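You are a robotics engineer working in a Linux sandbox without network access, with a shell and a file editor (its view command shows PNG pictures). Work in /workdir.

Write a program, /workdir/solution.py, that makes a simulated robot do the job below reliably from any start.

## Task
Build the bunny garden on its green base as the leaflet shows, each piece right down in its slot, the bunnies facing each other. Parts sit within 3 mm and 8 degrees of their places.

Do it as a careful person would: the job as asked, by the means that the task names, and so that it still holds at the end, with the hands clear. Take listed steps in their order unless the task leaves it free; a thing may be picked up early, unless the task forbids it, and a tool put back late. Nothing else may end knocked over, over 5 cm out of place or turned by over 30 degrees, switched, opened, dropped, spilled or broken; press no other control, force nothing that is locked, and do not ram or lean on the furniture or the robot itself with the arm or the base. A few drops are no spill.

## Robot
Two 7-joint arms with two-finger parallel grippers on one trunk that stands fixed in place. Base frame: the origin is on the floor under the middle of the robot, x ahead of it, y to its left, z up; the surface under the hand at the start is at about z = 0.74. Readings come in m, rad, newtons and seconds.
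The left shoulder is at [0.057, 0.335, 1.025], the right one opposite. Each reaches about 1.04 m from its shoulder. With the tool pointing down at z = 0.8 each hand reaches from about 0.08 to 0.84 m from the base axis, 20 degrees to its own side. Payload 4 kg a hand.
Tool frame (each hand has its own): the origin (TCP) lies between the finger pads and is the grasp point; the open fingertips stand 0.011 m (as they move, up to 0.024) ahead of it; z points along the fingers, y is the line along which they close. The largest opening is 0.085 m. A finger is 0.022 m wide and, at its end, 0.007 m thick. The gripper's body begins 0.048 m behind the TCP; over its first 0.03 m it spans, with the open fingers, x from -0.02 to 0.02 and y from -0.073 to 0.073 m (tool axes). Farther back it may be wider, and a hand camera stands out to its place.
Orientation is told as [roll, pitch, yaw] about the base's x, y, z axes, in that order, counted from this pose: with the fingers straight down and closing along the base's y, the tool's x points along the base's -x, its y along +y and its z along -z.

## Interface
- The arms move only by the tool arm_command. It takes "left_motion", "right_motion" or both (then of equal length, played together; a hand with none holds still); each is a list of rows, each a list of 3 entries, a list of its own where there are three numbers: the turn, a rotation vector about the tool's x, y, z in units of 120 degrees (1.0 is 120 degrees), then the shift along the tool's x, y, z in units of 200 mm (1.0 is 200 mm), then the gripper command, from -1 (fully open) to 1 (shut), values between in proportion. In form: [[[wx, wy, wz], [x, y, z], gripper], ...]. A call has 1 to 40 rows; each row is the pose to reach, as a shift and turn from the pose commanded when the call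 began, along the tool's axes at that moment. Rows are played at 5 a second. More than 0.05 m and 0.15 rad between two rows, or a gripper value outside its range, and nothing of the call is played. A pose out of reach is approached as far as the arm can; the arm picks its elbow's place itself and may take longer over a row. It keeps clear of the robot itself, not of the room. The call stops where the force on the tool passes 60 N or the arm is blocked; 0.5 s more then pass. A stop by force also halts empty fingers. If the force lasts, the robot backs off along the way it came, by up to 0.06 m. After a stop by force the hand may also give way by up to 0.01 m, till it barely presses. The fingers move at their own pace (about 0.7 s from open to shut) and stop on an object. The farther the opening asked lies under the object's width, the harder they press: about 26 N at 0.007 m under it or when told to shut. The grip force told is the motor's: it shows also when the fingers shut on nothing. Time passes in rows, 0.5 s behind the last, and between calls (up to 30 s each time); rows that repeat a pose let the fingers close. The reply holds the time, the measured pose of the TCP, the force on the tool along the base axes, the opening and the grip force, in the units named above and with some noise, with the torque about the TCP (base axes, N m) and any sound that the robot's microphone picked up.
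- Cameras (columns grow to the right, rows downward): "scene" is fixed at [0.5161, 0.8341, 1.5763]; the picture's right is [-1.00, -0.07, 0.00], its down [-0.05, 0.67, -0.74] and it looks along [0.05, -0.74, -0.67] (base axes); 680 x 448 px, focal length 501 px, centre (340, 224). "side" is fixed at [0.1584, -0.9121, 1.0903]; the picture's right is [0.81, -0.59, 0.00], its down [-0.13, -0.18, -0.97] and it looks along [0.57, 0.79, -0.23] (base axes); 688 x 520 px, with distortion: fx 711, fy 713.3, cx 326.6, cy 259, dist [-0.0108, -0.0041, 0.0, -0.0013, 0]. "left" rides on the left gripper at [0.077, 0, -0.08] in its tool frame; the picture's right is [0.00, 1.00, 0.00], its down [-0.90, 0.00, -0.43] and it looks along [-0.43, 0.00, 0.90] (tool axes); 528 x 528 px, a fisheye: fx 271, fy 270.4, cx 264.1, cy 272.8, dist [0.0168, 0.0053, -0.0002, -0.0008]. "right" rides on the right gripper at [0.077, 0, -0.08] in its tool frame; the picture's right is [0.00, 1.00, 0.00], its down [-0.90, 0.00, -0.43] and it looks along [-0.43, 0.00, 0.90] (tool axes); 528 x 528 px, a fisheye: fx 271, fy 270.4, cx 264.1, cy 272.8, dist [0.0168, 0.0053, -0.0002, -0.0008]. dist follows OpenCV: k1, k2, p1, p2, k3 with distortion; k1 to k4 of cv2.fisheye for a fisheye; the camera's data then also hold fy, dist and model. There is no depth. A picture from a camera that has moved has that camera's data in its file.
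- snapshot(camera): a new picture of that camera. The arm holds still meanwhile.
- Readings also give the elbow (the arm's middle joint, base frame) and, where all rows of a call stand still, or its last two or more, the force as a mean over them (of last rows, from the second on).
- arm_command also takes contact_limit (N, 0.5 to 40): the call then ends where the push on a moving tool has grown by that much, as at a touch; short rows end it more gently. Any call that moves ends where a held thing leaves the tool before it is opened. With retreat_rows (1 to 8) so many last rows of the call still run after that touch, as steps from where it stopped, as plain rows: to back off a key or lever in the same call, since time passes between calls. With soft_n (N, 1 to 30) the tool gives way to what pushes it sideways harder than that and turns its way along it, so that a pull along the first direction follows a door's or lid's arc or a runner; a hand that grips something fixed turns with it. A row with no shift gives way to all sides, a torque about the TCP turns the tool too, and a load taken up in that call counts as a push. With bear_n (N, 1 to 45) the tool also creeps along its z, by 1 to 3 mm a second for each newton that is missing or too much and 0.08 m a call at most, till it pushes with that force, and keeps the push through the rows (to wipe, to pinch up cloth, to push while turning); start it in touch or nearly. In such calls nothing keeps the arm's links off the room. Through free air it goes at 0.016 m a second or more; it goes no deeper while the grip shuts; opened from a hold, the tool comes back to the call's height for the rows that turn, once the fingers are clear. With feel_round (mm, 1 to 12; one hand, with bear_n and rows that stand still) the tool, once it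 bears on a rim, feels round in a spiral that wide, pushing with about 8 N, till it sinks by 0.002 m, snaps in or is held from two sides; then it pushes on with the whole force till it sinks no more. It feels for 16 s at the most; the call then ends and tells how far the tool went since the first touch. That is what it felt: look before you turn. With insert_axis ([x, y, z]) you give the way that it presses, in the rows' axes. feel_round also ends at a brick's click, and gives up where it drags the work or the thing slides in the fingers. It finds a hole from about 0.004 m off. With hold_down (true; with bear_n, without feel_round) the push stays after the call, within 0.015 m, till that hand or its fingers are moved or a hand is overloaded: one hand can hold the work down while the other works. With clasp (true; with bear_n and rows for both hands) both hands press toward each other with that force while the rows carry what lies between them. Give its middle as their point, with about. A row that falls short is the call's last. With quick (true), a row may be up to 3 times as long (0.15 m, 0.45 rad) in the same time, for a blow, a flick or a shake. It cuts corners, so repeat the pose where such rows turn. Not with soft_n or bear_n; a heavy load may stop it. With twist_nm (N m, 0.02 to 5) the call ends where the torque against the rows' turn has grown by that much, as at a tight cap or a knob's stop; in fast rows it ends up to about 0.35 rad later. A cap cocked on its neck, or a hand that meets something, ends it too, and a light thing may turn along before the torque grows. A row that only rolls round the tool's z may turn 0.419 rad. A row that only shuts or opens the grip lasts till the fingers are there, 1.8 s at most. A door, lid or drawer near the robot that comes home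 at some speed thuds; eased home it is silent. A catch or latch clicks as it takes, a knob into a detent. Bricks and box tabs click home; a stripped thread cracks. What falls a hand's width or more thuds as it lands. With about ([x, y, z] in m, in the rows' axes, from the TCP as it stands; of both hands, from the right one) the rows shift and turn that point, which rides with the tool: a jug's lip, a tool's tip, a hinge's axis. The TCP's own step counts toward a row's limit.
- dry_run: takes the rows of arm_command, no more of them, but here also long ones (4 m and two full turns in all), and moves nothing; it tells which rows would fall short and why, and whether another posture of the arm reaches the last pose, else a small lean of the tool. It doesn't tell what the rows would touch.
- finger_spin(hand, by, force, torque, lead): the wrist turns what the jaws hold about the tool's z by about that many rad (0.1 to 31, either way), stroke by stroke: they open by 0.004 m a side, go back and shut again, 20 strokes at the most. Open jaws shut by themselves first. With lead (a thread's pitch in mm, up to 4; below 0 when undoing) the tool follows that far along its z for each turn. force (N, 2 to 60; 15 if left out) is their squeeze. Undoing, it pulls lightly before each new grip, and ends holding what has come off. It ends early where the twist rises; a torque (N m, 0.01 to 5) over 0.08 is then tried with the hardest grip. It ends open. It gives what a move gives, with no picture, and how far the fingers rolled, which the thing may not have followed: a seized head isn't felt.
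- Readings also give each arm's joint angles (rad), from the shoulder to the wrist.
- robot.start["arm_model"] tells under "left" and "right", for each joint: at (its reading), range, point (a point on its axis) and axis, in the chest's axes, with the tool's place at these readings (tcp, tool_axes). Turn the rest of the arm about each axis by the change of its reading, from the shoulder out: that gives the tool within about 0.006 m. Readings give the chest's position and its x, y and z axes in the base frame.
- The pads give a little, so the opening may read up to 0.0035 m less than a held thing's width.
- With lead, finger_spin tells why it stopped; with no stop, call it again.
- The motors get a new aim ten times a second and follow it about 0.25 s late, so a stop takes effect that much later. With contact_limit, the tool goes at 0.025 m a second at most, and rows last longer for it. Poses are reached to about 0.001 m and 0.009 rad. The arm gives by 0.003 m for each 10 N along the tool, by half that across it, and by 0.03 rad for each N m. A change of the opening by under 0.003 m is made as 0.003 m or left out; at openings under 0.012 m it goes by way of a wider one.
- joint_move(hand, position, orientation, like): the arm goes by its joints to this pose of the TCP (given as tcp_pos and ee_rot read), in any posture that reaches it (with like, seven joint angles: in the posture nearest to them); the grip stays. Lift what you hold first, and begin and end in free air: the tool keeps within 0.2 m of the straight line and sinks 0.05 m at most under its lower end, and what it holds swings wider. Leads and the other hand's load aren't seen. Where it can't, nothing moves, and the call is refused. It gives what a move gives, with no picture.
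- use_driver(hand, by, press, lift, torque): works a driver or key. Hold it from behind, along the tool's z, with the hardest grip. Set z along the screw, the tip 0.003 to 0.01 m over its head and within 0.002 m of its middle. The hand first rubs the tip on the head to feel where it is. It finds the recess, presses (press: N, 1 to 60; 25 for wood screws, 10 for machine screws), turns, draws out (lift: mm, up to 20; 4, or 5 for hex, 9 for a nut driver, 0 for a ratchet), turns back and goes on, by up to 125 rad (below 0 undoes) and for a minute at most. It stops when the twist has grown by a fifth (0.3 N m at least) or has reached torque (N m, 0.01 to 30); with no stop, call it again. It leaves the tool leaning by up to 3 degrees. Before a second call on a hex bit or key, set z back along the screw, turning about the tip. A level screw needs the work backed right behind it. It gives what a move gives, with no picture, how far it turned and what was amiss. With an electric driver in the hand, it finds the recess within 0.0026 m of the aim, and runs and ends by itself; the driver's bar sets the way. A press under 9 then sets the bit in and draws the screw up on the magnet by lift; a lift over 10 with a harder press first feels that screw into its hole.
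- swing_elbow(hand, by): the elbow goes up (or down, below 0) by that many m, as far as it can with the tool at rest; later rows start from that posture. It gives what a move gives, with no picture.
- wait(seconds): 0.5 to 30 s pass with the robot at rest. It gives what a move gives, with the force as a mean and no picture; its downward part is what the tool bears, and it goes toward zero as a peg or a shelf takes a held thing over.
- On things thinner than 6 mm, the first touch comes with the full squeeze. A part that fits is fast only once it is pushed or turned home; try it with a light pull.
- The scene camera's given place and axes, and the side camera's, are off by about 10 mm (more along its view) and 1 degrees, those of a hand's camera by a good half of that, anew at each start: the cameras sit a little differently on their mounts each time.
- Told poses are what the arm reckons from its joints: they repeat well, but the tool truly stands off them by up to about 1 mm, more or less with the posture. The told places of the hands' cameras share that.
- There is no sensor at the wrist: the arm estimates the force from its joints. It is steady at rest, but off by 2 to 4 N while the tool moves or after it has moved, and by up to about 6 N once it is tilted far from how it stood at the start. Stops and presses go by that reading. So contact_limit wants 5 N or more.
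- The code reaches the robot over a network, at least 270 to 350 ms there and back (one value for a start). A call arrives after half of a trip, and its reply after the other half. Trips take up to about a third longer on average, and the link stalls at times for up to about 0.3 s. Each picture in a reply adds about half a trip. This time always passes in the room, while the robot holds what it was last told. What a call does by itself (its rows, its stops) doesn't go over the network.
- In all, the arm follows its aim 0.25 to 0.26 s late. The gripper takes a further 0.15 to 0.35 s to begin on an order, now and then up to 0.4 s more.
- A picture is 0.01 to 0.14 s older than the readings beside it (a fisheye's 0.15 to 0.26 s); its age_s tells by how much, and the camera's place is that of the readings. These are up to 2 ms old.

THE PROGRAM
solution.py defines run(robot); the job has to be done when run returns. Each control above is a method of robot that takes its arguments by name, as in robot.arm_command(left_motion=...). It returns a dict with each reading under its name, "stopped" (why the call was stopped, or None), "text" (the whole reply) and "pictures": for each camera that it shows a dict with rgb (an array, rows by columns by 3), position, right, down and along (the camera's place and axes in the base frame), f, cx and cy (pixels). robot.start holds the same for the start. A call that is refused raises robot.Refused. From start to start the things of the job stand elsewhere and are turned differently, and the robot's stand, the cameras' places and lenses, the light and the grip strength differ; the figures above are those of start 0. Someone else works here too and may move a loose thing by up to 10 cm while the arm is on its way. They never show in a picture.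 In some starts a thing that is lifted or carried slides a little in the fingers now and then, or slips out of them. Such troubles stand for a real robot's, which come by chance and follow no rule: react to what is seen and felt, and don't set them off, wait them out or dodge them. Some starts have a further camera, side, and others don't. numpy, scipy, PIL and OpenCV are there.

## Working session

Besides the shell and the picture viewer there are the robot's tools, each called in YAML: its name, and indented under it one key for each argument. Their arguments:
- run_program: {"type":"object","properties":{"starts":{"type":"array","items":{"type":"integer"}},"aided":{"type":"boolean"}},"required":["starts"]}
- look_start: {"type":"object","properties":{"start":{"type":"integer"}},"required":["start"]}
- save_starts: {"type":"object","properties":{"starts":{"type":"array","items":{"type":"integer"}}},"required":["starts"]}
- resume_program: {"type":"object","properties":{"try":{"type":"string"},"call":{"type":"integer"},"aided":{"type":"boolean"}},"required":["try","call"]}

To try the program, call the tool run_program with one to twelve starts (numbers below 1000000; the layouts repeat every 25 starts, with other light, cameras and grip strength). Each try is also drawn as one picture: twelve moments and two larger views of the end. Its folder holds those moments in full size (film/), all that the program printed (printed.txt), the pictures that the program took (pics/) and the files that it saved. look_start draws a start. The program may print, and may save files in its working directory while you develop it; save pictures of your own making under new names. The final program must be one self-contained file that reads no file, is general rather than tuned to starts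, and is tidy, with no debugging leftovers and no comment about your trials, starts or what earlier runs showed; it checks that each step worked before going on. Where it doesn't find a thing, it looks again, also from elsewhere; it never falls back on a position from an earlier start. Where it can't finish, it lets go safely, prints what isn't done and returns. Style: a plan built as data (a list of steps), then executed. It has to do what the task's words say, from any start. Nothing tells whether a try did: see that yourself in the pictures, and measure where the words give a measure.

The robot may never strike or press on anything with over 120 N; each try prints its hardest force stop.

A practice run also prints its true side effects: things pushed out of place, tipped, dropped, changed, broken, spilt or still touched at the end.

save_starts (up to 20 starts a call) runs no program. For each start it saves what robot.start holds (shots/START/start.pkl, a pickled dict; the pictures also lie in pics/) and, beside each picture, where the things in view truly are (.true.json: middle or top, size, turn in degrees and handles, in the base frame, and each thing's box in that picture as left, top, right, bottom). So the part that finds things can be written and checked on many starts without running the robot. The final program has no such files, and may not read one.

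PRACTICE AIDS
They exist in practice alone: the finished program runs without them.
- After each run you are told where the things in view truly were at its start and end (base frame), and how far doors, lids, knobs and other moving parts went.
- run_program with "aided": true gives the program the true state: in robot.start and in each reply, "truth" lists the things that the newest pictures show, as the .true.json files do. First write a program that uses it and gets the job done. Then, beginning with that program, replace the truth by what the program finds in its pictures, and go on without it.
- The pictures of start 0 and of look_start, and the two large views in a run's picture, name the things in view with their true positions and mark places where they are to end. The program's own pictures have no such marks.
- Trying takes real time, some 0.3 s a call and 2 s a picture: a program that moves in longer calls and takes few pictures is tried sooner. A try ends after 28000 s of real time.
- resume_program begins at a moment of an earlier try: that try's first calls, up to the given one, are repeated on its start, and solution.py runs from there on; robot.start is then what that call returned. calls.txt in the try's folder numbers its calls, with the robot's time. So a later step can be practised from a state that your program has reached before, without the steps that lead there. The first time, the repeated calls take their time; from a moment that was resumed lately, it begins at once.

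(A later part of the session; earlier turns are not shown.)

```bash
cd /workdir && cat src/1_geometry.py src/2_shapes.py
```

```text
"""Builds the bunny garden on its green base, in the order of the leaflet.

The hand cameras are calibrated on the base, every thing is found by fitting its outline to
the pictures, and each piece is moved with a grasp that is planned for reach and clearance.
"""
from contextlib import suppress
from dataclasses import dataclass
from functools import cached_property, lru_cache, partial, reduce
from itertools import chain, product

import cv2
import numpy as np
from scipy import ndimage
from scipy.optimize import least_squares
from scipy.spatial import ConvexHull, cKDTree
from scipy.spatial.transform import Rotation

MM = 0.001
DEG = np.pi / 180
X, Y, Z = np.eye(3)
TABLE_Z = 0.74


# ---------------------------------------------------------------- geometry

def unit(v):
    return v / np.maximum(np.linalg.norm(v, axis=-1, keepdims=True), 1e-12)


def dot(a, b):
    return (a * b).sum(-1)


def pose(position=(0, 0, 0), rotation=np.eye(3)):
    matrix = np.eye(4)
    matrix[:3, :3], matrix[:3, 3] = rotation, position
    return matrix


def spin(vector):
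    return Rotation.from_rotvec(vector).as_matrix()


def spin_of(rotation):
    return Rotation.from_matrix(rotation).as_rotvec()


def flat_pose(x, y, z, yaw=0.0):
    return pose((x, y, z), spin(Z * yaw))


HALF_TURN = flat_pose(0, 0, 0, np.pi)


def inverse(matrix):
    return pose(-matrix[:3, 3] @ matrix[:3, :3], matrix[:3, :3].T)


def carry(matrix, points):
    return points @ matrix[:3, :3].T + matrix[:3, 3]


def shifted(matrix, shift):
    return pose(matrix[:3, 3] + shift, matrix[:3, :3])


def turned(matrix, vector, about):
    """The pose after a turn (a rotation vector in the outer frame) about a point."""
    rotation = spin(vector)
    return pose(about + rotation @ (matrix[:3, 3] - about), rotation @ matrix[:3, :3])


def blend(a, b, share):
    turn = spin_of(b[:3, :3] @ a[:3, :3].T)
    return pose(a[:3, 3] + (b[:3, 3] - a[:3, 3]) * share, spin(turn * share) @ a[:3, :3])


def apart(a, b):
    """Distance and angle between two poses."""
    cosine = (np.trace(a[:3, :3].T @ b[:3, :3]) - 1) / 2
    return np.linalg.norm(a[:3, 3] - b[:3, 3]), np.arccos(np.clip(cosine, -1, 1))


def turn_between(a, b):
    """The smallest turn that takes one direction to another."""
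    axis = np.cross(a, b)
    return unit(axis) * np.arctan2(np.linalg.norm(axis), a @ b)


def tilt_of(matrix):
    return np.arccos(np.clip(matrix[2, 2], -1, 1))


def yaw_of(matrix):
    return np.arctan2(matrix[1, 0] - matrix[0, 1], matrix[0, 0] + matrix[1, 1])


def ramp(value, zero, one):
    return np.clip((value - zero) / (one - zero), 0, 1)


# ---------------------------------------------------------------- shapes (sizes in mm)

def bounds(corners):
    """The middle and half the size of the box round these points, and the radius of the ball."""
    middle = (corners.min(0) + corners.max(0)) / 2
    return middle, np.ptp(corners, axis=0) / 2, np.linalg.norm(corners - middle, axis=1).max()


class Solid:
    """A convex lump of one colour."""

    def __init__(self, corners, colour):
        self.colour = colour
        self.hull = ConvexHull(np.array(corners, float) * MM)
        self.corners = self.hull.points[self.hull.vertices]
        self.planes = np.unique(self.hull.equations.round(6), axis=0).astype(np.float32)
        self.middle, self.half, self.radius = bounds(self.corners)

    def outside(self, points):
        return (points @ self.planes[:, :3].T + self.planes[:, 3]).max(-1)

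    def edges(self):
        """Each edge as its two ends and the normals of its two faces."""
        hull = self.hull
        for face, others in enumerate(hull.neighbors):
            for corner, other in enumerate(others):
                normals = hull.equations[[face, other], :3]
                if other > face and normals[0] @ normals[1] < 0.9999:
                    yield (*hull.points[np.delete(hull.simplices[face], corner)], *normals)

    @cached_property
    def wires(self):
        """The corners, and points along the long edges."""
        lines = [np.linspace(a, b, int(np.linalg.norm(b - a) / (8 * MM)) + 2)[1:-1] for a, b, *_ in self.edges()]
        return np.vstack([self.corners, *lines])

    def skin(self, step):
        for a, b, c in self.hull.points[self.hull.simplices]:
            count = int(max(np.linalg.norm([b - a, c - a, c - b], axis=1)) / step) + 1
            u, v = np.mgrid[:count + 1, :count + 1].reshape(2, -1) / count
            yield (a + np.outer(u, b - a) + np.outer(v, c - a))[u + v < 1.001]

    def entry(self, origin, rays):
        """How far each ray goes until it meets the solid."""
        offset = self.middle - origin
        distance = np.full(len(rays), np.inf)
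        near = rays @ offset > np.sqrt(max(offset @ offset - self.radius ** 2, 0))
        if near.any():
            slope = rays[near].astype(np.float32) @ self.planes[:, :3].T + 1e-12
            cross = -(self.planes[:, :3] @ origin + self.planes[:, 3]).astype(np.float32) / slope
            enter = np.where(slope < 0, cross, -np.inf).max(1)
            leave = np.where(slope > 0, cross, np.inf).min(1)
            distance[near] = np.where((enter < leave) & (enter > 0), enter, np.inf)
        return distance


class Shape:
    """Solids, and marks (outline, colour round it) on the level top of the first solid."""

    def __init__(self, solids, marks=(), step=3.0):
        self.solids, self.marks, self.step = solids, marks, step * MM
        self.corners = np.vstack([solid.corners for solid in solids])
        self.middle, self.half, self.radius = bounds(self.corners)

    def outside(self, points):
        return np.min([solid.outside(points) for solid in self.solids], axis=0)

    def nearest(self, points, limit):
        """How near the points come to the shape, up to a limit."""
        points = points[np.all(np.abs(points - self.middle) < self.half + limit, axis=1)]
        for solid in self.solids if len(points) else ():
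            near = np.all(np.abs(points - solid.middle) < solid.half + max(limit, 0), axis=1)
            limit = solid.outside(points[near]).min(initial=limit)
        return limit

    @cached_property
    def wires(self):
        return np.vstack([solid.wires for solid in self.solids])

    @cached_property
    def cloud(self):
        points = np.vstack([part for solid in self.solids for part in solid.skin(self.step * 0.7)])
        points = np.vstack([self.corners, points])
        points = points[self.outside(points) > -0.3 * MM]
        return points[np.unique(np.floor(points / (self.step * 0.8)), axis=0, return_index=True)[1]]

    @cached_property
    def edges(self):
        """Points along all edges: place, stretch, the normals of both faces, colour, is a mark."""
        lines = [(*edge, solid.colour, False) for solid in self.solids for edge in solid.edges()]
        top = self.solids[0].corners[:, 2].max()
        for outline, colour in self.marks:
            ring = np.c_[np.array(outline) * MM, np.full(len(outline), top)]
            for a, b in zip(ring, np.roll(ring, -1, axis=0)):
                lines.append((a, b, Z, unit(np.cross(Z, b - a)), colour, True))
        rows = []
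        for a, b, *rest in lines:
            count = int(np.linalg.norm(b - a) / self.step) + 1
            rows += [(a + (b - a) * (k + 0.5) / count, (b - a) / count, *rest) for k in range(count)]
        place, stretch, first, second, colour, mark = map(np.array, zip(*rows))
        bare = np.all([self.outside(place + 0.3 * MM * normal) > 0 for normal in (first, second)], axis=0)
        return [column[bare | mark] for column in (place, stretch, first, second, colour, mark)]


def circle(x, y, radius, count=20):
    angles = np.arange(count) * 2 * np.pi / count
    return np.c_[x + radius * np.cos(angles), y + radius * np.sin(angles)]


def oblong(x, y, length, width, cut=0.0):
    """A counter-clockwise rectangle, perhaps with its corners cut off."""
    a, b = length / 2, width / 2
    half = [(a, cut - b), (a, b - cut), (a - cut, b), (cut - a, b)] if cut else [(a, -b), (a, b)]
    return np.vstack([half, -np.array(half)]) + (x, y)


def prism(outline, low, high, colour):
    return Solid([(x, y, z) for x, y in outline for z in (low, high)], colour)


def board(outline, colour, thickness=6):
    return Solid([(x, y, z) for x, z in outline for y in (-thickness / 2, thickness / 2)], colour)


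def lathe(profile, colour):
    return Solid([(x, y, z) for radius, z in profile for x, y in circle(0, 0, radius * 1.01, 16)], colour)


def blob(middle, radii, colour):
    rings = [(x, y, np.sin(a)) for a in np.arange(-75, 76, 25) * DEG for x, y in circle(0, 0, np.cos(a), 12)]
    return Solid(np.array(rings) * radii * 1.02 + middle, colour)


def mirrored(outline):
    return [np.array(outline, float) * (side, 1) for side in (1, -1)]


def wall_shape(colour):
    return Shape([board(np.vstack(mirrored([(30.5, 0), (32, 1.5), (32, 52), (0, 80)])), colour)])


def fence_shape():
    picket = np.vstack(mirrored([(7, 10), (7, 48.5), (0, 58)]))
    outlines = [oblong(0, 9, 98, 18), oblong(0, 38, 96, 8)] + [picket + (x, 0) for x in range(-42, 43, 21)]
    return Shape([board(outline, 'white') for outline in outlines])


def tree_shape(colour, foot, joint):
    """A tree half; joint is the range of heights in which its two sides hang together."""
    crown = circle(0, 93.5, 19.5, 32)
    side = [[(3.9, 0), (foot - 1.5, 0), (foot, 1.5), (foot, 12), (12, 24), (3.9, 24)], oblong(7.95, 55, 8.1, 66),
            circle(19.5, 57, 14, 24), np.maximum(circle(18.5, 74, 16, 24), (3.9, 0)),
            np.maximum(crown[crown[:, 0] > 3], (3.9, 0))]
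    outlines = [half for outline in side for half in mirrored(outline)]
    return Shape([board(outline, colour) for outline in outlines + [oblong(0, np.mean(joint), 9, np.ptp(joint))]])


def roof_shape():
    slabs = [board(half, 'red', 66) for half in mirrored([(0, 0), (41, -36), (43, -33.7), (0, 4)])]
    blocks = [board(half, 'wood', 38) for half in mirrored([(9.5, -8), (23, -19.8), (20.4, -22.5), (7, -10.8)])]
    return Shape(slabs + [board(oblong(0, 9, 12, 18), 'white', 66)] + blocks)


def bunny_shape(colour):
    lumps = [((2, 0, 20.7), (14.5, 10.8, 11.5)), ((-9.3, 0, 32.8), (9.2, 8, 8.4)), ((-2.3, -1.7, 44.7), (3, 2.8, 6)),
             ((2, 0.5, 41.3), (5.7, 4.2, 3.8)), ((-7, 6.7, 15.4), (6, 3.8, 4.2)), ((-7, -6.7, 15.4), (6, 3.8, 4.2))]
    return Shape([blob(*lump, colour) for lump in lumps] + [prism(oblong(0, 0, 44, 28, 6), 0, 12, 'wood')])


def carrot_shape():
    root = lathe([(5, 9.5), (7.6, 19), (9, 27), (9, 32), (8, 36), (5, 38.5)], 'orange')
    leaf = lathe([(2, 38), (4.6, 45), (5.3, 50), (4.6, 55), (2, 58.5)], 'green')
    return Shape([root, lathe([(4, 0), (5, 1), (5, 10)], 'orange'), leaf], step=2.5)


def egg_shape():
    shell = lathe([(5, 11.5), (9.3, 15.5), (12, 21), (12.9, 27), (12.2, 33), (9.8, 39), (6.3, 43.3), (2, 45.5)], 'purple')
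    return Shape([shell, lathe([(10, 0), (11, 1), (11, 12)], 'wood')], step=2.5)


def base_shape():
    slots = [oblong(x, 75, 100, 8) for x in (-55, 55)] + [oblong(x, 11, 8, 100) for x in (-116, 116)]
    slots += [oblong(-58, y, 66, 8) for y in (1, 47)] + [circle(6, 21, 12)]
    slots += [oblong(-50, -30, 46, 30, 6.6), oblong(68, -55, 46, 30, 6.6)]
    cross = np.array([(21, -4), (21, 4), (4, 4), (4, 16), (-4, 16), (-4, 4)])
    slots.append(np.vstack([cross, -cross]) + (62, 25))
    holes = [(circle(x, -65, 6, 12), 'soil') for x in (-90, -57, -24, 9)]
    lawn = prism(oblong(0, 0, 250, 170, 1.5), 19.9, 20, 'lawn')
    return Shape([lawn, prism(oblong(0, 0, 250, 170, 1.5), 0, 19.9, 'wood')], [(s, 'lawn') for s in slots] + holes, step=4)


SHAPES = {
    'door': wall_shape('pink'),
    'window': wall_shape('blue'),
    'roof': roof_shape(),
    'green tree': tree_shape('green', 20, (0, 57.5)),
    'pink tree': tree_shape('pink', 15, (58.5, 113)),
    'egg': egg_shape(),
    'black bunny': bunny_shape('black'),
    'beige bunny': bunny_shape('beige'),
    'fence': fence_shape(),
    'carrot': carrot_shape(),
    'base': base_shape(),
    'rack': Shape([prism(oblong(0, 0, 250, 200, 5), 0, 9, 'wood'), prism(oblong(70, 44.5, 62, 71), 9, 18, 'wood')], step=5),
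    'tray': Shape([prism(oblong(0, 0, 220, 200, 5), 0, 9, 'wood')], step=5),
    'leaflet': Shape([Solid([(x, y, z) for x, z in ((0, 0), (146, 258), (148, 257), (2, 0)) for y in (-210, 210)],
                            'paper')], step=8),
}
FLAT = ('door', 'window', 'green tree', 'pink tree', 'fence')
ROUND = ('carrot', 'egg')
BUNNIES = ('black bunny', 'beige bunny')
FIXTURES = ('base', 'rack', 'tray', 'leaflet')
BASE_HEIGHT, SLOT_DEPTH, HOLE_DEPTH = 20 * MM, 10 * MM, 7 * MM
RACK_SLOTS = [(kind, flat_pose(70 * MM, y * MM, 2 * MM)) for kind, y in zip(FLAT, (-66, -22, 22, 66))]
RACK_SLOTS += [('fence', flat_pose(-64 * MM, y * MM, 2 * MM)) for y in (-66, -22, 22, 66)]


def fingertip(gap):
    """How far the fingertips stand ahead of the TCP at an opening."""
    return np.sqrt(0.0572 ** 2 - (gap / 2 - 0.0053) ** 2) - 0.0328


@lru_cache(maxsize=None)
def hand_shape(gap_mm):
    """The gripper with its wrist and camera, in the tool frame."""
    a, tip = gap_mm / 2, fingertip(gap_mm * MM) / MM
    knuckle = (65 + a / 5, -67 - a * a / 90)
    fingers = [(11, [(a, tip), (a + 6.5, tip), (a + 6.5, tip - 38), (a, tip - 38)]),
               (11, [(a + 6, tip - 6.5), (a + 12, tip - 7), (a + 13, tip - 38), (a + 6, tip - 38)]),
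               (14, [(a + 0.5, tip - 38), (a + 13, tip - 33), (a + 31, tip - 42), (a + 34, tip - 49), (a + 3, tip - 52)]),
               (19, [(a + 3, tip - 52), (a + 34, tip - 49), knuckle, (knuckle[0] - 8, knuckle[1] - 14), (10, -80), (9, -48)])]
    solids = [Solid([(x, y, z) for y, z in half for x in (-width, width)], 'hand')
              for width, outline in fingers for half in mirrored(outline)]
    solids += [Solid([(x, y, z) for y, z in np.vstack(mirrored([(24, -46), (43, -80), (40, -100)])) for x in (-20, 20)], 'hand'),
               prism(circle(0, 0, 40, 12), -200, -96, 'hand'), prism(circle(0, 0, 48, 12), -360, -200, 'hand'),
               prism(oblong(-43, 0, 28, 42), -123, -79, 'hand'), prism(oblong(56, 0, 52, 100), -166, -136, 'hand'),
               Solid([(x, y, z) for x, z in ((38, -127), (101, -103), (91, -79), (63, -92)) for y in (-17, 17)], 'hand')]
    return Shape(solids, step=6)


@dataclass(eq=False)
class Thing:
    kind: str
    pose: np.ndarray
    shape: Shape = None

    def __post_init__(self):
        self.shape = self.shape or SHAPES[self.kind]

    @property
    def middle(self):
        return carry(self.pose, self.shape.middle)
```

```bash
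cd /workdir && cat src/3_vision.py
```

```text
# ---------------------------------------------------------------- pictures

# Hue (degrees), saturation and brightness (the table's is 1): each rises over the first pair and falls over the second.
ANY = (-2, -1, 998, 999)
COLOURS = {
    'lawn': ((70, 85, 130, 145), (.10, .20, .75, .9), (.1, .2, 9, 10)),
    'green': ((68, 90, 160, 175), (.25, .42, 9, 10), (.05, .12, 9, 10)),
    'soil': ((2, 10, 30, 38), (.15, .25, .65, .8), (.3, .45, 9, 10)),
    'red': ((-22, -12, 14, 22), (.25, .42, 9, 10), (.1, .2, 9, 10)),
    'pink': ((-65, -48, 3, 18), (.05, .13, .7, .85), (.15, .3, 9, 10)),
    'blue': ((170, 185, 225, 240), (.12, .25, 9, 10), (.12, .25, 9, 10)),
    'purple': ((240, 255, 300, 315), (.08, .17, 9, 10), (.12, .25, 9, 10)),
    'orange': ((10, 18, 40, 48), (.55, .72, 9, 10), (.2, .4, 9, 10)),
    'wood': ((18, 28, 52, 66), (.08, .17, .8, .95), (.1, .25, 9, 10)),
    'beige': ((23, 27, 32, 34), (.12, .22, .68, .82), (.5, .8, 9, 10)),
    'black': (ANY, ANY, (-2, -1, .38, .62)),
    'white': (ANY, (-2, -1, .19, .29), (.3, .5, 9, 10)),
    'paper': (ANY, (-2, -1, .1, .2), (.95, 1.15, 9, 10)),
    'table': (ANY, (-2, -1, .1, .17), (.45, .6, 9, 10)),
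}
WOOD_HUE = 35.3
ALIKE = {'wood': ('beige',), 'black': ('table',), 'white': ('paper', 'table', 'wood'), 'green': ('lawn',), 'lawn': ('green',)}


def look_up(image, pixels):
    grid = pixels.reshape(-1, pixels.shape[-2], 2).astype(np.float32)
    values = cv2.remap(image, grid, None, cv2.INTER_LINEAR, borderMode=cv2.BORDER_REPLICATE)
    return values.reshape(pixels.shape[:-1] + image.shape[2:])


def told_camera(picture):
    axes = np.stack([picture['right'], picture['down'], picture['along']], axis=1)
    return pose(picture['position'], Rotation.from_matrix(axes).as_matrix())


def cast(origin, points, things):
    """Along the line of sight to each point: how much nearer the first thing is, its colour and its index."""
    rays = unit(points - origin)
    nearest, colours, owners = np.full(len(rays), 9.0), np.full(len(rays), 'table', 'U6'), np.full(len(rays), -1)
    for index, thing in enumerate(things):
        offset = thing.middle - origin
        near = np.flatnonzero(rays @ offset > np.sqrt(max(offset @ offset - thing.shape.radius ** 2, 0)))
        local = carry(inverse(thing.pose), origin), rays[near] @ thing.pose[:3, :3]
        for solid in thing.shape.solids if len(near) else ():
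            distance = solid.entry(*local)
            first = distance < nearest[near]
            hit = near[first]
            nearest[hit], colours[hit], owners[hit] = distance[first], solid.colour, index
    return np.linalg.norm(points - origin, axis=1) - nearest, colours, owners


class Shot:
    """A picture of a hand camera; mount is the true camera's pose in the frame of the told one."""

    def __init__(self, picture, tool, gap, mount):
        self.lens, self.told = picture, told_camera(picture)
        self.tool, self.camera = tool, self.told @ mount
        self.hand = Thing('hand', tool, Shape(hand_shape(round(gap / MM)).solids[:9]))
        self.maps = {}
        rgb = np.asarray(picture['rgb'], np.float32)
        self.image = cv2.GaussianBlur(rgb / self.table_colour(rgb), (0, 0), 0.6)

    def table_colour(self, rgb):
        grid = np.mgrid[0.5:0.85:0.01, -0.55:0.55:0.01, TABLE_Z:TABLE_Z + 0.5].reshape(3, -1).T
        pixels = self.project(grid)
        colours = look_up(rgb, pixels)[self.in_view(pixels)]
        grey = colours[(np.ptp(colours, axis=1) < 0.18 * colours.max(1)) & (colours.min(1) > 60) & (colours.max(1) < 250)]
        return np.median(grey, axis=0) if len(grey) > 40 else np.float32([160, 160, 160])

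    def project(self, points):
        local = (points - self.camera[:3, 3]) @ self.camera[:3, :3]
        across = np.maximum(np.hypot(local[..., 0], local[..., 1]), 1e-9)
        angle = np.minimum(np.arctan2(across, local[..., 2]), 1.5)
        scale = angle * np.polyval([*self.lens['dist'][::-1], 1], angle ** 2) / across
        return local[..., :2] * scale[..., None] * (self.lens['f'], self.lens['fy']) + (self.lens['cx'], self.lens['cy'])

    def gradient(self, points):
        """Pixels per metre that the points move along each axis."""
        return (self.project(points[..., None, :] + np.eye(3) * 1e-5) - self.project(points)[..., None, :]) / 1e-5

    def in_view(self, pixels):
        rows, columns = self.lens['rgb'].shape[:2]
        radius = np.hypot(pixels[..., 0] - self.lens['cx'], pixels[..., 1] - self.lens['cy'])
        return (radius < 1.07 * self.lens['f']) & np.all((pixels > 4) & (pixels < (columns - 5, rows - 5)), axis=-1)

    def likeness(self, colour):
        """How well each pixel fits a colour, from 0 to 1."""
        if colour not in self.maps:
            hue, saturation, value = cv2.split(cv2.cvtColor(self.image, cv2.COLOR_RGB2HSV))
            windows = COLOURS[colour]
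            if colour == 'beige':
                wood = (self.likeness('wood') > 0.9) * ramp(hue, 31, 33) * ramp(hue, 46, 42) * ramp(saturation, 0.5, 0.42)
                hue = hue - cv2.blur(wood * (hue - WOOD_HUE), (91, 91)) / (cv2.blur(wood, (91, 91)) + 0.03)
            if windows[0] != ANY:
                middle = np.mean(windows[0])
                hue = (hue - middle + 180) % 360 + middle - 180
            fits = [ramp(v, a, b) * ramp(v, d, c) for v, (a, b, c, d) in zip((hue, saturation, value), windows)]
            self.maps[colour] = np.prod(fits, axis=0).astype(np.float32)
        return self.maps[colour]

    def move(self, correction):
        self.camera, self.tool = correction @ self.camera, correction @ self.tool
        self.hand.pose = self.tool

    def cover(self, things):
        """The pixels that these things take up."""
        mask = np.zeros(self.image.shape[:2], np.uint8)
        for thing in things:
            for solid in thing.shape.solids:
                pixels = self.project(carry(thing.pose, solid.wires)).round().astype(np.int32)
                cv2.fillConvexPoly(mask, cv2.convexHull(pixels), 1)
        return cv2.dilate(mask, np.ones((7, 7), np.uint8))

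    @cached_property
    def image_with_beige(self):
        return np.dstack([self.image, 0.2 * cv2.GaussianBlur(self.likeness('beige'), (0, 0), 0.8)])

    @cached_property
    def unblocked(self):
        pixels = np.indices(self.image.shape[:2])[::-1].transpose(1, 2, 0)
        return (self.in_view(pixels) & (self.cover([self.hand]) == 0)).astype(np.float32)


class Outline:
    """The edges of a thing that a shot should show, as points with outward normals."""

    def __init__(self, shot, thing, others):
        place, stretch, first, second, colour, mark = thing.shape.edges
        sight = unit(carry(inverse(thing.pose), shot.camera[:3, 3]) - place)
        facing = np.stack([dot(first, sight), dot(second, sight)])
        rim = ~mark & (facing[0] * facing[1] < 0)
        crease = ~mark & (facing.min(0) > 0.15) & (dot(first, second) < 0.3)
        keep = rim | crease | mark & (facing[0] > 0.2)
        across = np.cross(stretch, sight)[keep]
        outward = unit(across) * np.sign(dot(across, np.where(mark[:, None], second, first + second)[keep]))[:, None]
        points, outward = carry(thing.pose, place[keep]), outward @ thing.pose[:3, :3].T
        pixel = np.linalg.norm(points - shot.camera[:3, 3], axis=1) / shot.lens['f']
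        nudge = outward * pixel[:, None]
        probes = np.vstack([points, points - 1.5 * nudge, points + 1.5 * nudge, points - 4 * nudge, points + 4 * nudge])
        cover, seen, owner = (part.reshape(5, -1) for part in cast(shot.camera[:3, 3], probes, [thing, shot.hand, *others]))
        colour, rim, mark = colour[keep], rim[keep], mark[keep]
        clear = (cover[0] < 1.5 * MM) & ~((seen == 'hand') & (cover > 0)).any(0) & shot.in_view(shot.project(points))
        clear &= mark | (owner[1] == 0) & (seen[1] == colour) & ~(rim & (owner[2] == 0) & (seen[2] == colour))
        clear &= ~((colour == 'black') & (seen[2] == 'hand'))
        alike = np.array([out == own or out in ALIKE.get(own, ()) for own, out in zip(colour, seen[2])], bool)
        self.shot, self.points, self.colours = shot, points[clear], colour[clear]
        self.image = shot.image_with_beige if 'beige' in colour else shot.image
        self.distinct, self.leeway = (mark | ~alike)[clear], np.hypot(1.1, 0.8 * MM / pixel[clear])
        self.weights = (np.linalg.norm(across, axis=1) / pixel * np.where(rim & ~alike | mark, 1, 0.5))[clear]
        self.pixels, self.slopes = shot.project(self.points), shot.gradient(self.points)
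        self.normals = unit(np.einsum('ni,nij->nj', outward[clear], self.slopes))

    def evidence(self, pixels, width):
        """How much the picture looks like these edges at the pixels (places by points by 2), from 0 to 1."""
        inner, outer = pixels - width * self.normals, pixels + width * self.normals
        step = np.linalg.norm(look_up(self.image, outer) - look_up(self.image, inner), axis=-1)
        score = step ** 2 / (step ** 2 + 0.12 ** 2)
        for colour in np.unique(self.colours):
            chosen, likeness = self.colours == colour, self.shot.likeness(colour)
            inside = look_up(likeness, inner[:, chosen])
            if colour == 'beige':
                inside = np.maximum(inside, 0.6 * look_up(self.shot.likeness('wood'), inner[:, chosen]))
            score[:, chosen] *= inside * (1 - 0.85 * self.distinct[chosen] * look_up(likeness, outer[:, chosen]))
        return score

    def offsets(self, span):
        """How far out along its normal each edge is found, in pixels, and how clearly."""
        steps = np.arange(-span, span + 0.1, 0.5)
        pixels = self.pixels + steps[:, None, None] * self.normals
        slope = np.linalg.norm(look_up(self.image, pixels + 0.7 * self.normals)
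                               - look_up(self.image, pixels - 0.7 * self.normals), axis=-1)
        peak = (slope[1:-1] >= slope[:-2]) & (slope[1:-1] > slope[2:])
        clarity = (self.evidence(pixels, 1.8) * ramp(slope, 0.02, 0.08))[1:-1] * peak
        best = (clarity * np.exp(-(steps[1:-1, None] / span) ** 2)).argmax(0)
        column = np.arange(len(best))
        before, at, after = (slope[best + k, column] for k in range(3))
        fine = np.clip(0.25 * (before - after) / np.minimum(before - 2 * at + after, -1e-6), -0.25, 0.25)
        return steps[best + 1] + fine, clarity[best, column]


@dataclass
class Fit:
    pose: np.ndarray
    support: float
    length: float
    information: np.ndarray

    @property
    def merit(self):
        return self.support * self.length / (self.length + 100)


def outlines_of(thing, shots, others):
    others = [other for other in others if other is not thing]
    outlines = [Outline(shot, thing, others) for shot in shots]
    return [outline for outline in outlines if len(outline.points) > 3]


def belief(shift, turn, axes=np.eye(3), pivot=np.zeros(3)):
    """The information matrix for these spreads (mm, degrees) along and about the axes, at a pivot off the middle."""
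    spread = np.r_[np.ones(3) * shift * MM, np.ones(3) * turn * DEG]
    frame = np.block([[axes, np.zeros((3, 3))], [np.cross(pivot, axes.T).T, axes]])
    return frame @ np.diag(spread ** -2.0) @ frame.T


def refine(thing, shots, others, prior, spans=(6, 3, 2), anchor=None):
    """Fits the thing's pose to the edges in the shots; the prior holds it to the anchor pose."""
    trial = Thing(thing.kind, thing.pose, thing.shape)
    anchor = Thing(thing.kind, thing.pose if anchor is None else anchor, thing.shape)
    others = [other for other in others if other is not thing]
    for span in spans:
        outlines = outlines_of(trial, shots, others)
        if not outlines:
            return Fit(trial.pose, 0.0, 0.0, prior)
        found, clarity = np.hstack([outline.offsets(span) for outline in outlines])
        weights = np.hstack([outline.weights for outline in outlines])
        pull = np.vstack([np.einsum('nij,nj->ni', outline.slopes, outline.normals) for outline in outlines])
        rows = np.c_[pull, np.cross(np.vstack([outline.points for outline in outlines]) - trial.middle, pull)]
        drift = np.r_[trial.middle - anchor.middle, spin_of(trial.pose[:3, :3] @ anchor.pose[:3, :3].T)]
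        step = np.zeros(6)
        for scale in np.geomspace(span / 2, max(span / 6, 0.45), 5):
            trust = 0.5 * weights * clarity / (1 + ((found - rows @ step) / scale) ** 2) ** 2
            information = rows.T * trust @ rows + prior
            step = np.linalg.solve(information, rows.T @ (trust * found) - prior @ drift)
        trial.pose = shifted(turned(trial.pose, step[3:], trial.middle), step[:3])
    agreement = clarity * np.exp(-((found - rows @ step) / np.hstack([outline.leeway for outline in outlines])) ** 2)
    main = np.hstack([outline.colours for outline in outlines]) == thing.shape.solids[0].colour
    support = min(weights @ agreement / weights.sum(), 1.3 * (weights * main) @ agreement / (weights @ main + 1e-6))
    return Fit(trial.pose, support, weights.sum(), information)


def shift_grid(level, upward, step):
    axes = [np.arange(-round(span / step), round(span / step) + 1) * step * MM for span in (level, level, upward)]
    return np.stack(np.meshgrid(*axes), axis=-1).reshape(-1, 3)


def search(kind, poses, shifts, shots, others, width=2.2):
    """For each pose the shift at which the thing's outline fits best; the best first."""
    ranked = []
    for start in poses:
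        total, length = np.zeros(len(shifts)), 20.0
        for outline in outlines_of(Thing(kind, start), shots, others):
            pixels = outline.pixels + (shifts @ outline.slopes).swapaxes(0, 1)
            total += outline.evidence(pixels, width) @ outline.weights
            length += outline.weights.sum()
        ranked.append((total.max() / length, shifted(start, shifts[total.argmax()])))
    return sorted(ranked, key=lambda entry: -entry[0])
```

```bash
cd /workdir && cat src/4_scene.py
```

```text
# ---------------------------------------------------------------- finding things

CELL = 4 * MM
GRID = np.stack(np.meshgrid(np.arange(0.38, 1.08, CELL), np.arange(-0.72, 0.72, CELL), indexing='ij'), axis=-1)
MAIN_COLOUR = {kind: shape.solids[0].colour for kind, shape in SHAPES.items()}
LOOSE, ON_BOARD, UPRIGHT = belief(6, 12), belief((4, 4, 1), (0.15, 0.15, 3)), belief((3, 3, 0.5), (0.7, 0.7, 5))
GONE, FOUND, SURE = 0.2, 0.3, 0.5


def top_view(shots, height, values):
    """A value per pixel, averaged over the shots on a level plane, and the number of shots that see each cell."""
    points = np.dstack([GRID, np.full(GRID.shape[:2], height)])
    total = count = 0
    for shot, value in zip(shots, values):
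        pixels = shot.project(points)
        seen = look_up(shot.unblocked, pixels)
        total, count = total + seen * look_up(value, pixels), count + seen
    return total / (count + 0.2), count


def peaks(scores, count, spacing):
    """The cells of the highest scores that lie apart from each other."""
    rows, columns = np.nonzero((scores == ndimage.maximum_filter(scores, int(spacing / CELL))) & (scores > 0))
    order = np.argsort(-scores[rows, columns])[:count]
    return list(zip(rows[order], columns[order]))


def match_oblong(view, inner, outer, yaws, count):
    """Places and yaws at which the view is high in an inner rectangle and low in the rest of an outer one."""
    cells = np.stack(np.meshgrid(*[np.arange(-62, 63) * CELL / MM] * 2, indexing='ij'), axis=-1)
    scores = []
    for yaw in yaws:
        local = cells @ spin(Z * yaw)[:2, :2]
        within, around = (np.all(np.abs(local - box[:2]) < np.array(box[2:]) / 2, axis=-1) for box in (inner, outer))
        around &= ~within
        kernel = within / within.sum() - around / around.sum()
        scores.append(cv2.filter2D(view, -1, kernel, borderType=cv2.BORDER_CONSTANT))
    best = np.argmax(scores, axis=0)
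    return [flat_pose(*GRID[cell], TABLE_Z, yaws[best[cell]]) for cell in peaks(np.max(scores, axis=0), count, 0.15)]


def rough_places(kind, shots, count):
    """Poses at which the colours in the shots suggest a board or the leaflet."""
    values = [shot.likeness(MAIN_COLOUR[kind]) for shot in shots]
    if kind == 'leaflet':
        view, _ = top_view(shots, TABLE_Z, values)
        return match_oblong(view, (8, 0, 16, 420), (0, 0, 32, 470), np.arange(-40, 41, 2) * DEG, count)
    corners = SHAPES[kind].solids[0].corners
    size = np.ptp(corners, axis=0)[:2] / MM
    view, _ = top_view(shots, TABLE_Z + corners[:, 2].max(), values)
    return match_oblong(view, (0, 0, *size), (0, 0, *size + 24), np.arange(0, 180, 3) * DEG, count)


def fit_fixture(kind, starts, shots, others):
    """Fits of a board or of the leaflet from these starts, the best first."""
    ranked = search(kind, starts, shift_grid(10, 0, 2.5), shots, others, width=3)
    fits = [refine(Thing(kind, start), shots, others, ON_BOARD, spans=(8, 4, 2)) for _, start in ranked]
    return sorted(fits, key=lambda fit: -fit.merit)


def both_ways(poses):
    return [start @ way for start in poses for way in (np.eye(4), HALF_TURN)]


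def calibrate(shots):
    """The camera's mount, from views of the base; None if too few of them show it."""
    ways = both_ways(rough_places('base', shots, 1))
    if not ways:
        return None
    guesses = [[search('base', [way], shift_grid(21, 18, 3), [shot], [], width=2.5)[0] for shot in shots] for way in ways]
    best = np.argmax([sum(score for score, _ in row) for row in guesses])
    mount, level, starts = np.eye(4), ways[best], [start for _, start in guesses[best]]
    posture = np.linalg.inv(belief(0.35, 0.08))

    def as_pose(values):
        return pose(values[:3], spin(values[3:]))

    for attempt in range(3):
        views = []
        for shot, start in zip(shots, starts):
            shot.camera = shot.told @ mount
            fit = refine(Thing('base', start), [shot], [], belief(10, 2), spans=(6, 4, 2, 2) if attempt < 2 else (2, 2))
            if fit.support > 0.4 and fit.length > 700:
                weight = np.linalg.cholesky(np.linalg.inv(np.linalg.inv(fit.information) + posture)).T
                views.append((shot.told, inverse(shot.camera) @ fit.pose, weight))
        if len(views) < 3:
            return None

        def misfit(values):
            seat = level @ as_pose(values[6:])
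            parts = [values[:3] / (8 * MM), values[3:6] / DEG, [(seat[2, 3] - TABLE_Z) / (0.3 * MM)], seat[:2, 2] / (0.1 * DEG)]
            for told, seen, weight in views:
                placed = told @ as_pose(values[:6]) @ seen
                parts.append(weight @ np.r_[placed[:3, 3] - seat[:3, 3], spin_of(placed[:3, :3] @ seat[:3, :3].T)])
            return np.concatenate(parts)

        values = least_squares(misfit, np.zeros(12), x_scale=MM, loss='soft_l1', f_scale=2).x
        mount, level = as_pose(values[:6]), level @ as_pose(values[6:])
        starts = [level] * len(shots)
    for shot in shots:
        shot.camera = shot.told @ mount
    return mount


def resting_turns(kind):
    """Ways in which a piece may stand or lie, and for each the yaws that look different."""
    half, full = np.arange(0, 180, 15), np.arange(0, 360, 20)
    if kind in ROUND:
        ways = [(Z * 0, [0]), (Y * 90, full)]
    elif kind in BUNNIES:
        ways = [(axis, full) for axis in (Z * 0, X * 103, X * -103, X * 70, X * -70, Y * 100, Y * -95)]
    elif kind == 'roof':
        ways = [(Z * 0, half), (X * 90, full), (Y * 132, full)]
    else:
        ways = [(Z * 0, half), (X * 90, full), (X * 70, full)]
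    return [spin(Z * yaw * DEG) @ spin(axis * DEG) for axis, yaws in ways for yaw in yaws]


def support_height(points, things):
    """The height of the table or the board under each point."""
    heights = np.full(len(points), TABLE_Z)
    for thing in things:
        if thing.kind in ('base', 'rack', 'tray'):
            local = carry(inverse(thing.pose), points)
            for solid in thing.shape.solids:
                over = solid.outside(np.c_[local[:, :2], np.full(len(local), solid.middle[2])]) < -MM
                top = points[:, 2] - local[:, 2] + solid.corners[:, 2].max()
                heights[over] = np.maximum(heights, top)[over]
    return heights


def depth_in_support(kind, place, things):
    """How far a piece at this pose would be sunk into what is under it."""
    points = carry(place, SHAPES[kind].cloud)
    return (support_height(points, things) - points[:, 2]).max()


def nearest_shots(shots, point, count):
    seeing = [shot for shot in shots if look_up(shot.unblocked, shot.project(point[None]))[0] > 0.5]
    return sorted(seeing, key=lambda shot: np.linalg.norm(shot.camera[:3, 3] - point))[:count]


def table_area(shots):
    """How far inside the table's outline each cell lies."""
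    view, _ = top_view(shots, TABLE_Z, [shot.likeness('table') for shot in shots])
    patches, count = ndimage.label(ndimage.binary_opening(view > 0.6, np.ones((7, 7))))
    sizes = ndimage.sum(patches > 0, patches, range(count + 1))
    cells = np.argwhere(sizes[patches] >= 0.2 * sizes.max())[:, ::-1].astype(np.int32)
    area = cv2.fillConvexPoly(np.zeros(view.shape, np.uint8), cv2.convexHull(cells), 1)
    return ndimage.distance_transform_edt(np.pad(area, 1))[1:-1, 1:-1] * CELL


def colour_spots(kind, shots, things, area, count):
    """Points at which the shots agree on the piece's colour, and that no known thing accounts for."""
    colour = MAIN_COLOUR[kind]
    same = [t for t in things if t.kind == 'leaflet' or t.kind not in FIXTURES and MAIN_COLOUR[t.kind] in (colour, 'orange')]
    values = [shot.likeness(colour) * (1 - shot.cover(same)) for shot in shots]
    heights = TABLE_Z + np.array([6, 18, 30, 42, 54]) * MM
    blur = 1.2 if kind in ROUND + BUNNIES else 4
    views = [ndimage.gaussian_filter(top_view(shots, height, values)[0], blur) for height in heights]
    scores = np.max(views, axis=0)
    scores = (scores - 0.7 * ndimage.uniform_filter(scores, int(20 + 10 * blur))) * (area > 0)
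    return [np.r_[GRID[cell], heights[np.argmax(views, axis=0)[cell]]] for cell in peaks(scores, count, 0.04) if scores[cell] > 0.1]


def best_fit(kind, starts, shots, others):
    """The best fit of a piece from these starts; one that stands level on its support is preferred."""
    rated = []
    for start in starts:
        fit = refine(Thing(kind, start), shots, others, LOOSE, spans=(5, 3, 2))
        sunk = depth_in_support(kind, fit.pose, others) - (HOLE_DEPTH if kind in ('carrot', *FLAT) else 0)
        rated.append((fit.merit * (1 - 0.5 * ramp(sunk, 1.5 * MM, 5 * MM)), fit))
        if kind in ROUND + BUNNIES and tilt_of(fit.pose) < 12 * DEG:
            level = flat_pose(*fit.pose[:3, 3], yaw_of(fit.pose))
            rise = depth_in_support(kind, level, others)
            rise -= HOLE_DEPTH * (kind == 'carrot' and rise > HOLE_DEPTH / 2)
            fit = refine(Thing(kind, shifted(level, rise * Z)), shots, others, UPRIGHT, spans=(4, 3, 2))
            rated.append((fit.merit * 1.1, fit))
    return max(rated, key=lambda entry: entry[0])[1]


def fit_piece(kind, spot, shots, things):
    """The best fit of a piece whose colour was seen at a spot."""
    shots, shape = nearest_shots(shots, spot, 4), SHAPES[kind]
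    others = [thing for thing in things if np.linalg.norm(thing.middle - spot) < thing.shape.radius + 0.1]
    heart = shape.cloud[shape.solids[0].outside(shape.cloud) < MM].mean(0) if kind in ROUND + BUNNIES else shape.middle
    starts = [pose(spot - rotation @ heart, rotation) for rotation in resting_turns(kind)]
    starts = [shifted(start, depth_in_support(kind, start, others) * Z) for start in starts]
    shifts = shift_grid(9 if kind in ROUND + BUNNIES else 21, 6, 3) - (0, 0, 3 * MM)
    return best_fit(kind, [start for _, start in search(kind, starts, shifts, shots[:3], others)[:6]], shots, others)


def find_pieces(kind, count, shots, things, area):
    """Up to so many pieces of a kind that are not among the known things."""
    fits = []
    for spot in colour_spots(kind, shots, things, area, count + 3):
        if sum(fit.support > SURE for fit in fits) < count:
            fit = fit_piece(kind, spot, shots, things)
            middles = [thing.middle for thing in things if thing.kind not in FIXTURES]
            middles += [Thing(kind, other.pose).middle for other in fits if other.support > FOUND]
            if fit.length > 100 and all(np.linalg.norm(Thing(kind, fit.pose).middle - m) > 12 * MM for m in middles):
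                fits.append(fit)
    return [Thing(kind, fit.pose) for fit in sorted(fits, key=lambda fit: -fit.merit)[:count] if fit.support > FOUND]


def fit_in_slot(piece, shots, others):
    """Fits a piece whose foot is in a slot, where it may lean or stand too high."""
    turn = (2, 3, 2) if piece.kind == 'roof' else (4, 2, 1.5) if piece.kind in FLAT else (3, 3, 3)
    prior = belief((0.8, 0.8, 1.5), turn, piece.pose[:3, :3], piece.pose[:3, 3] - piece.middle)
    return refine(piece, shots, others, prior, spans=(5, 3, 2))


def fit_in_hand(load, shots, things):
    """Fits a piece that the first shot's hand holds; it can only have slid along the pads and turned between them."""
    tool, others = shots[0].tool, things + [shots[0].hand]
    held, tcp, (x, y, z) = Thing(load.kind, tool @ load.pose), tool[:3, 3], tool[:3, :3].T
    stiff = 2.5 if load.kind in ROUND else 0.7
    prior = belief((2.5, 0.5, 2.5), (stiff, 4, stiff), tool[:3, :3], tcp - held.middle)
    best = refine(held, shots, others, prior, spans=(5, 3, 2))
    if best.support < 0.7:
        shifts = np.array([a * x + b * z for a, b in product(np.arange(-12, 12.1, 1.5) * MM, repeat=2)])
        starts = [turned(held.pose, y * angle * DEG, tcp) for angle in range(-40, 41, 4)]
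        fits = [refine(Thing(load.kind, start), shots, others, prior, spans=(4, 3, 2))
                for _, start in search(load.kind, starts, shifts, shots, others)[:3]]
        best = max([best, *fits], key=lambda fit: fit.support + 0.06 * (fit is best))
    return best


COUNTS = {kind: 4 if kind in ('fence', 'carrot') else 1 for kind in SHAPES}


class Scene:
    """What is known of the things on the table; seats are the kinds and poses of the places on the base."""

    def __init__(self, seats):
        self.seats, self.things, self.area, self.held = seats, [], None, None

    def all(self, *kinds):
        return [thing for thing in self.things if thing.kind in kinds]

    def one(self, kind):
        return next(iter(self.all(kind)), None)

    @property
    def pieces(self):
        return [thing for thing in self.things if thing.kind not in FIXTURES]

    def lacking(self, kind):
        return COUNTS[kind] - len(self.all(kind)) - (kind == self.held)

    def slots(self):
        boards = [(board, RACK_SLOTS if board.kind == 'rack' else self.seats) for board in self.all('rack', 'base')]
        return [(kind, board.pose @ slot) for board, slots in boards for kind, slot in slots]

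    def slot_under(self, piece, within=4 * MM):
        """The slot in which a piece stands, turned the way the piece is."""
        for kind, slot in sorted(self.slots(), key=lambda entry: entry[0] != piece.kind):
            if (kind == piece.kind or kind in FLAT and piece.kind in FLAT) and apart(slot, piece.pose)[0] < within:
                return slot @ flat_pose(0, 0, 0, np.pi * round(yaw_of(inverse(slot) @ piece.pose) / np.pi))
        return None

    def move_board(self, board, place):
        """Moves a board together with what is on it."""
        for piece in self.pieces:
            if support_height(piece.pose[None, :3, 3], [board])[0] > TABLE_Z:
                piece.pose = place @ inverse(board.pose) @ piece.pose
        board.pose = place

    def align(self, board, shots, hiders):
        """Refits a board, and sets each shot right by it; tells whether the shots show it."""
        others, level = self.things + hiders, flat_pose(*board.pose[:2, 3], TABLE_Z, yaw_of(board.pose))
        fit = refine(board, shots, others, belief((3, 3, 0.3), (0.1, 0.1, 1.5)), spans=(7, 4), anchor=level)
        log('   board', round(fit.support, 2), int(fit.length), np.round((fit.pose - board.pose)[:3, 3] / MM, 1))  # DEV
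        if fit.support < GONE:
            return False
        self.move_board(board, fit.pose)
        for shot in shots:
            fit = refine(board, [shot], others, belief(0.8, 0.15, pivot=shot.camera[:3, 3] - board.middle), spans=(4, 2))
            log('     shot', round(fit.support, 2), int(fit.length), np.round((fit.pose - board.pose)[:3, 3] / MM, 1))  # DEV
            shot.move(board.pose @ inverse(fit.pose))
        return True

    def doubted(self, shot):
        """The things that a shot should show clearly, but doesn't."""
        near = [thing for thing in self.things if np.linalg.norm(thing.middle - shot.camera[:3, 3]) < 0.32 and thing.kind != 'leaflet']
        fits = [refine(thing, [shot], self.things, belief(1.2, 0.5 if thing.kind in FIXTURES else 3), spans=(4, 2)) for thing in near]
        log('   doubt', [(t.kind, round(f.support, 2), int(f.length)) for t, f in zip(near, fits) if f.support < 0.35 and f.length > 0])  # DEV
        return [thing for thing, fit in zip(near, fits) if fit.support < GONE and fit.length > 3500 * thing.shape.radius]

    def update(self, shots):
        """Refits what the shots show, forgets what is gone, and looks for all that is lacking."""
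        if self.area is None:
            self.area = table_area(shots)
        for board in self.all('base', 'rack', 'tray'):
            fit = fit_fixture(board.kind, [board.pose], shots, [thing for thing in self.things if thing is not board])[0]
            if fit.length > 1500 and fit.support < FOUND:
                self.things.remove(board)
            elif fit.length > 1500 and np.any(np.array(apart(fit.pose, board.pose)) > (1.5 * MM, DEG)):
                self.move_board(board, fit.pose)
        self.find_fixtures(shots)
        for piece in self.pieces:
            self.refit(piece, nearest_shots(shots, piece.middle, 4))
        self.fill_slots(shots)
        for kind in sorted(MAIN_COLOUR, key=lambda kind: -SHAPES[kind].radius):
            if kind not in FIXTURES and self.lacking(kind) > 0:
                self.things += find_pieces(kind, self.lacking(kind), shots, self.things, self.area)

    def refit(self, piece, shots):
        others, slot = [thing for thing in self.things if thing is not piece], self.slot_under(piece)
        if len(shots) < 2 or all(np.linalg.norm(shot.camera[:3, 3] - piece.middle) > 0.36 for shot in shots):
            return
        fit = best_fit(piece.kind, [piece.pose], shots, others)
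        if slot is not None:
            slotted = fit_in_slot(piece, shots, others)
            fit = slotted if slotted.support > 0.8 * fit.support else fit
        log('   refit', piece.kind, round(fit.support, 2), int(fit.length), np.round((fit.pose - piece.pose)[:3, 3] / MM, 1))  # DEV
        if fit.length > 5000 * piece.shape.radius:
            piece.pose = fit.pose
            if fit.support < FOUND:
                self.things.remove(piece)

    def find_fixtures(self, shots):
        for kind in ('base', 'leaflet', 'rack', 'tray'):
            if self.lacking(kind):
                starts = [start for start in rough_places(kind, shots, 3)
                          if all(apart(start, thing.pose)[0] > 0.12 for thing in self.all(*FIXTURES))]
                fits = fit_fixture(kind, both_ways(starts) if kind in ('base', 'rack') else starts, shots, self.things)
                found = [Thing(kind, fit.pose) for fit in fits if fit.support > FOUND and fit.length > 1000]
                if kind == 'rack' and any(self.lacking(flat) for flat in FLAT):
                    found.sort(key=lambda rack: -self.filling(rack, shots))
                self.things += found[:1]

    def filling(self, rack, shots):
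        pieces = [Thing(kind, rack.pose @ slot) for kind, slot in RACK_SLOTS]
        return sum(refine(piece, nearest_shots(shots, piece.middle, 3), [rack, *pieces], belief(1, 2), spans=(3,)).support
                   for piece in pieces)

    def fill_slots(self, shots):
        guesses = [Thing(kind, slot) for kind, slot in self.slots() if self.lacking(kind)]
        guesses = [guess for guess in guesses if all(np.linalg.norm(guess.middle - piece.middle) > 12 * MM
                                                     for piece in self.all(guess.kind))]
        for hiding in (guesses, []):
            for guess in guesses:
                if self.lacking(guess.kind) and guess not in self.things:
                    fit = fit_in_slot(guess, nearest_shots(shots, guess.middle, 4), self.things + hiding)
                    if fit.support > FOUND and fit.length > 5000 * guess.shape.radius:
                        guess.pose = fit.pose
                        self.things.append(guess)
```

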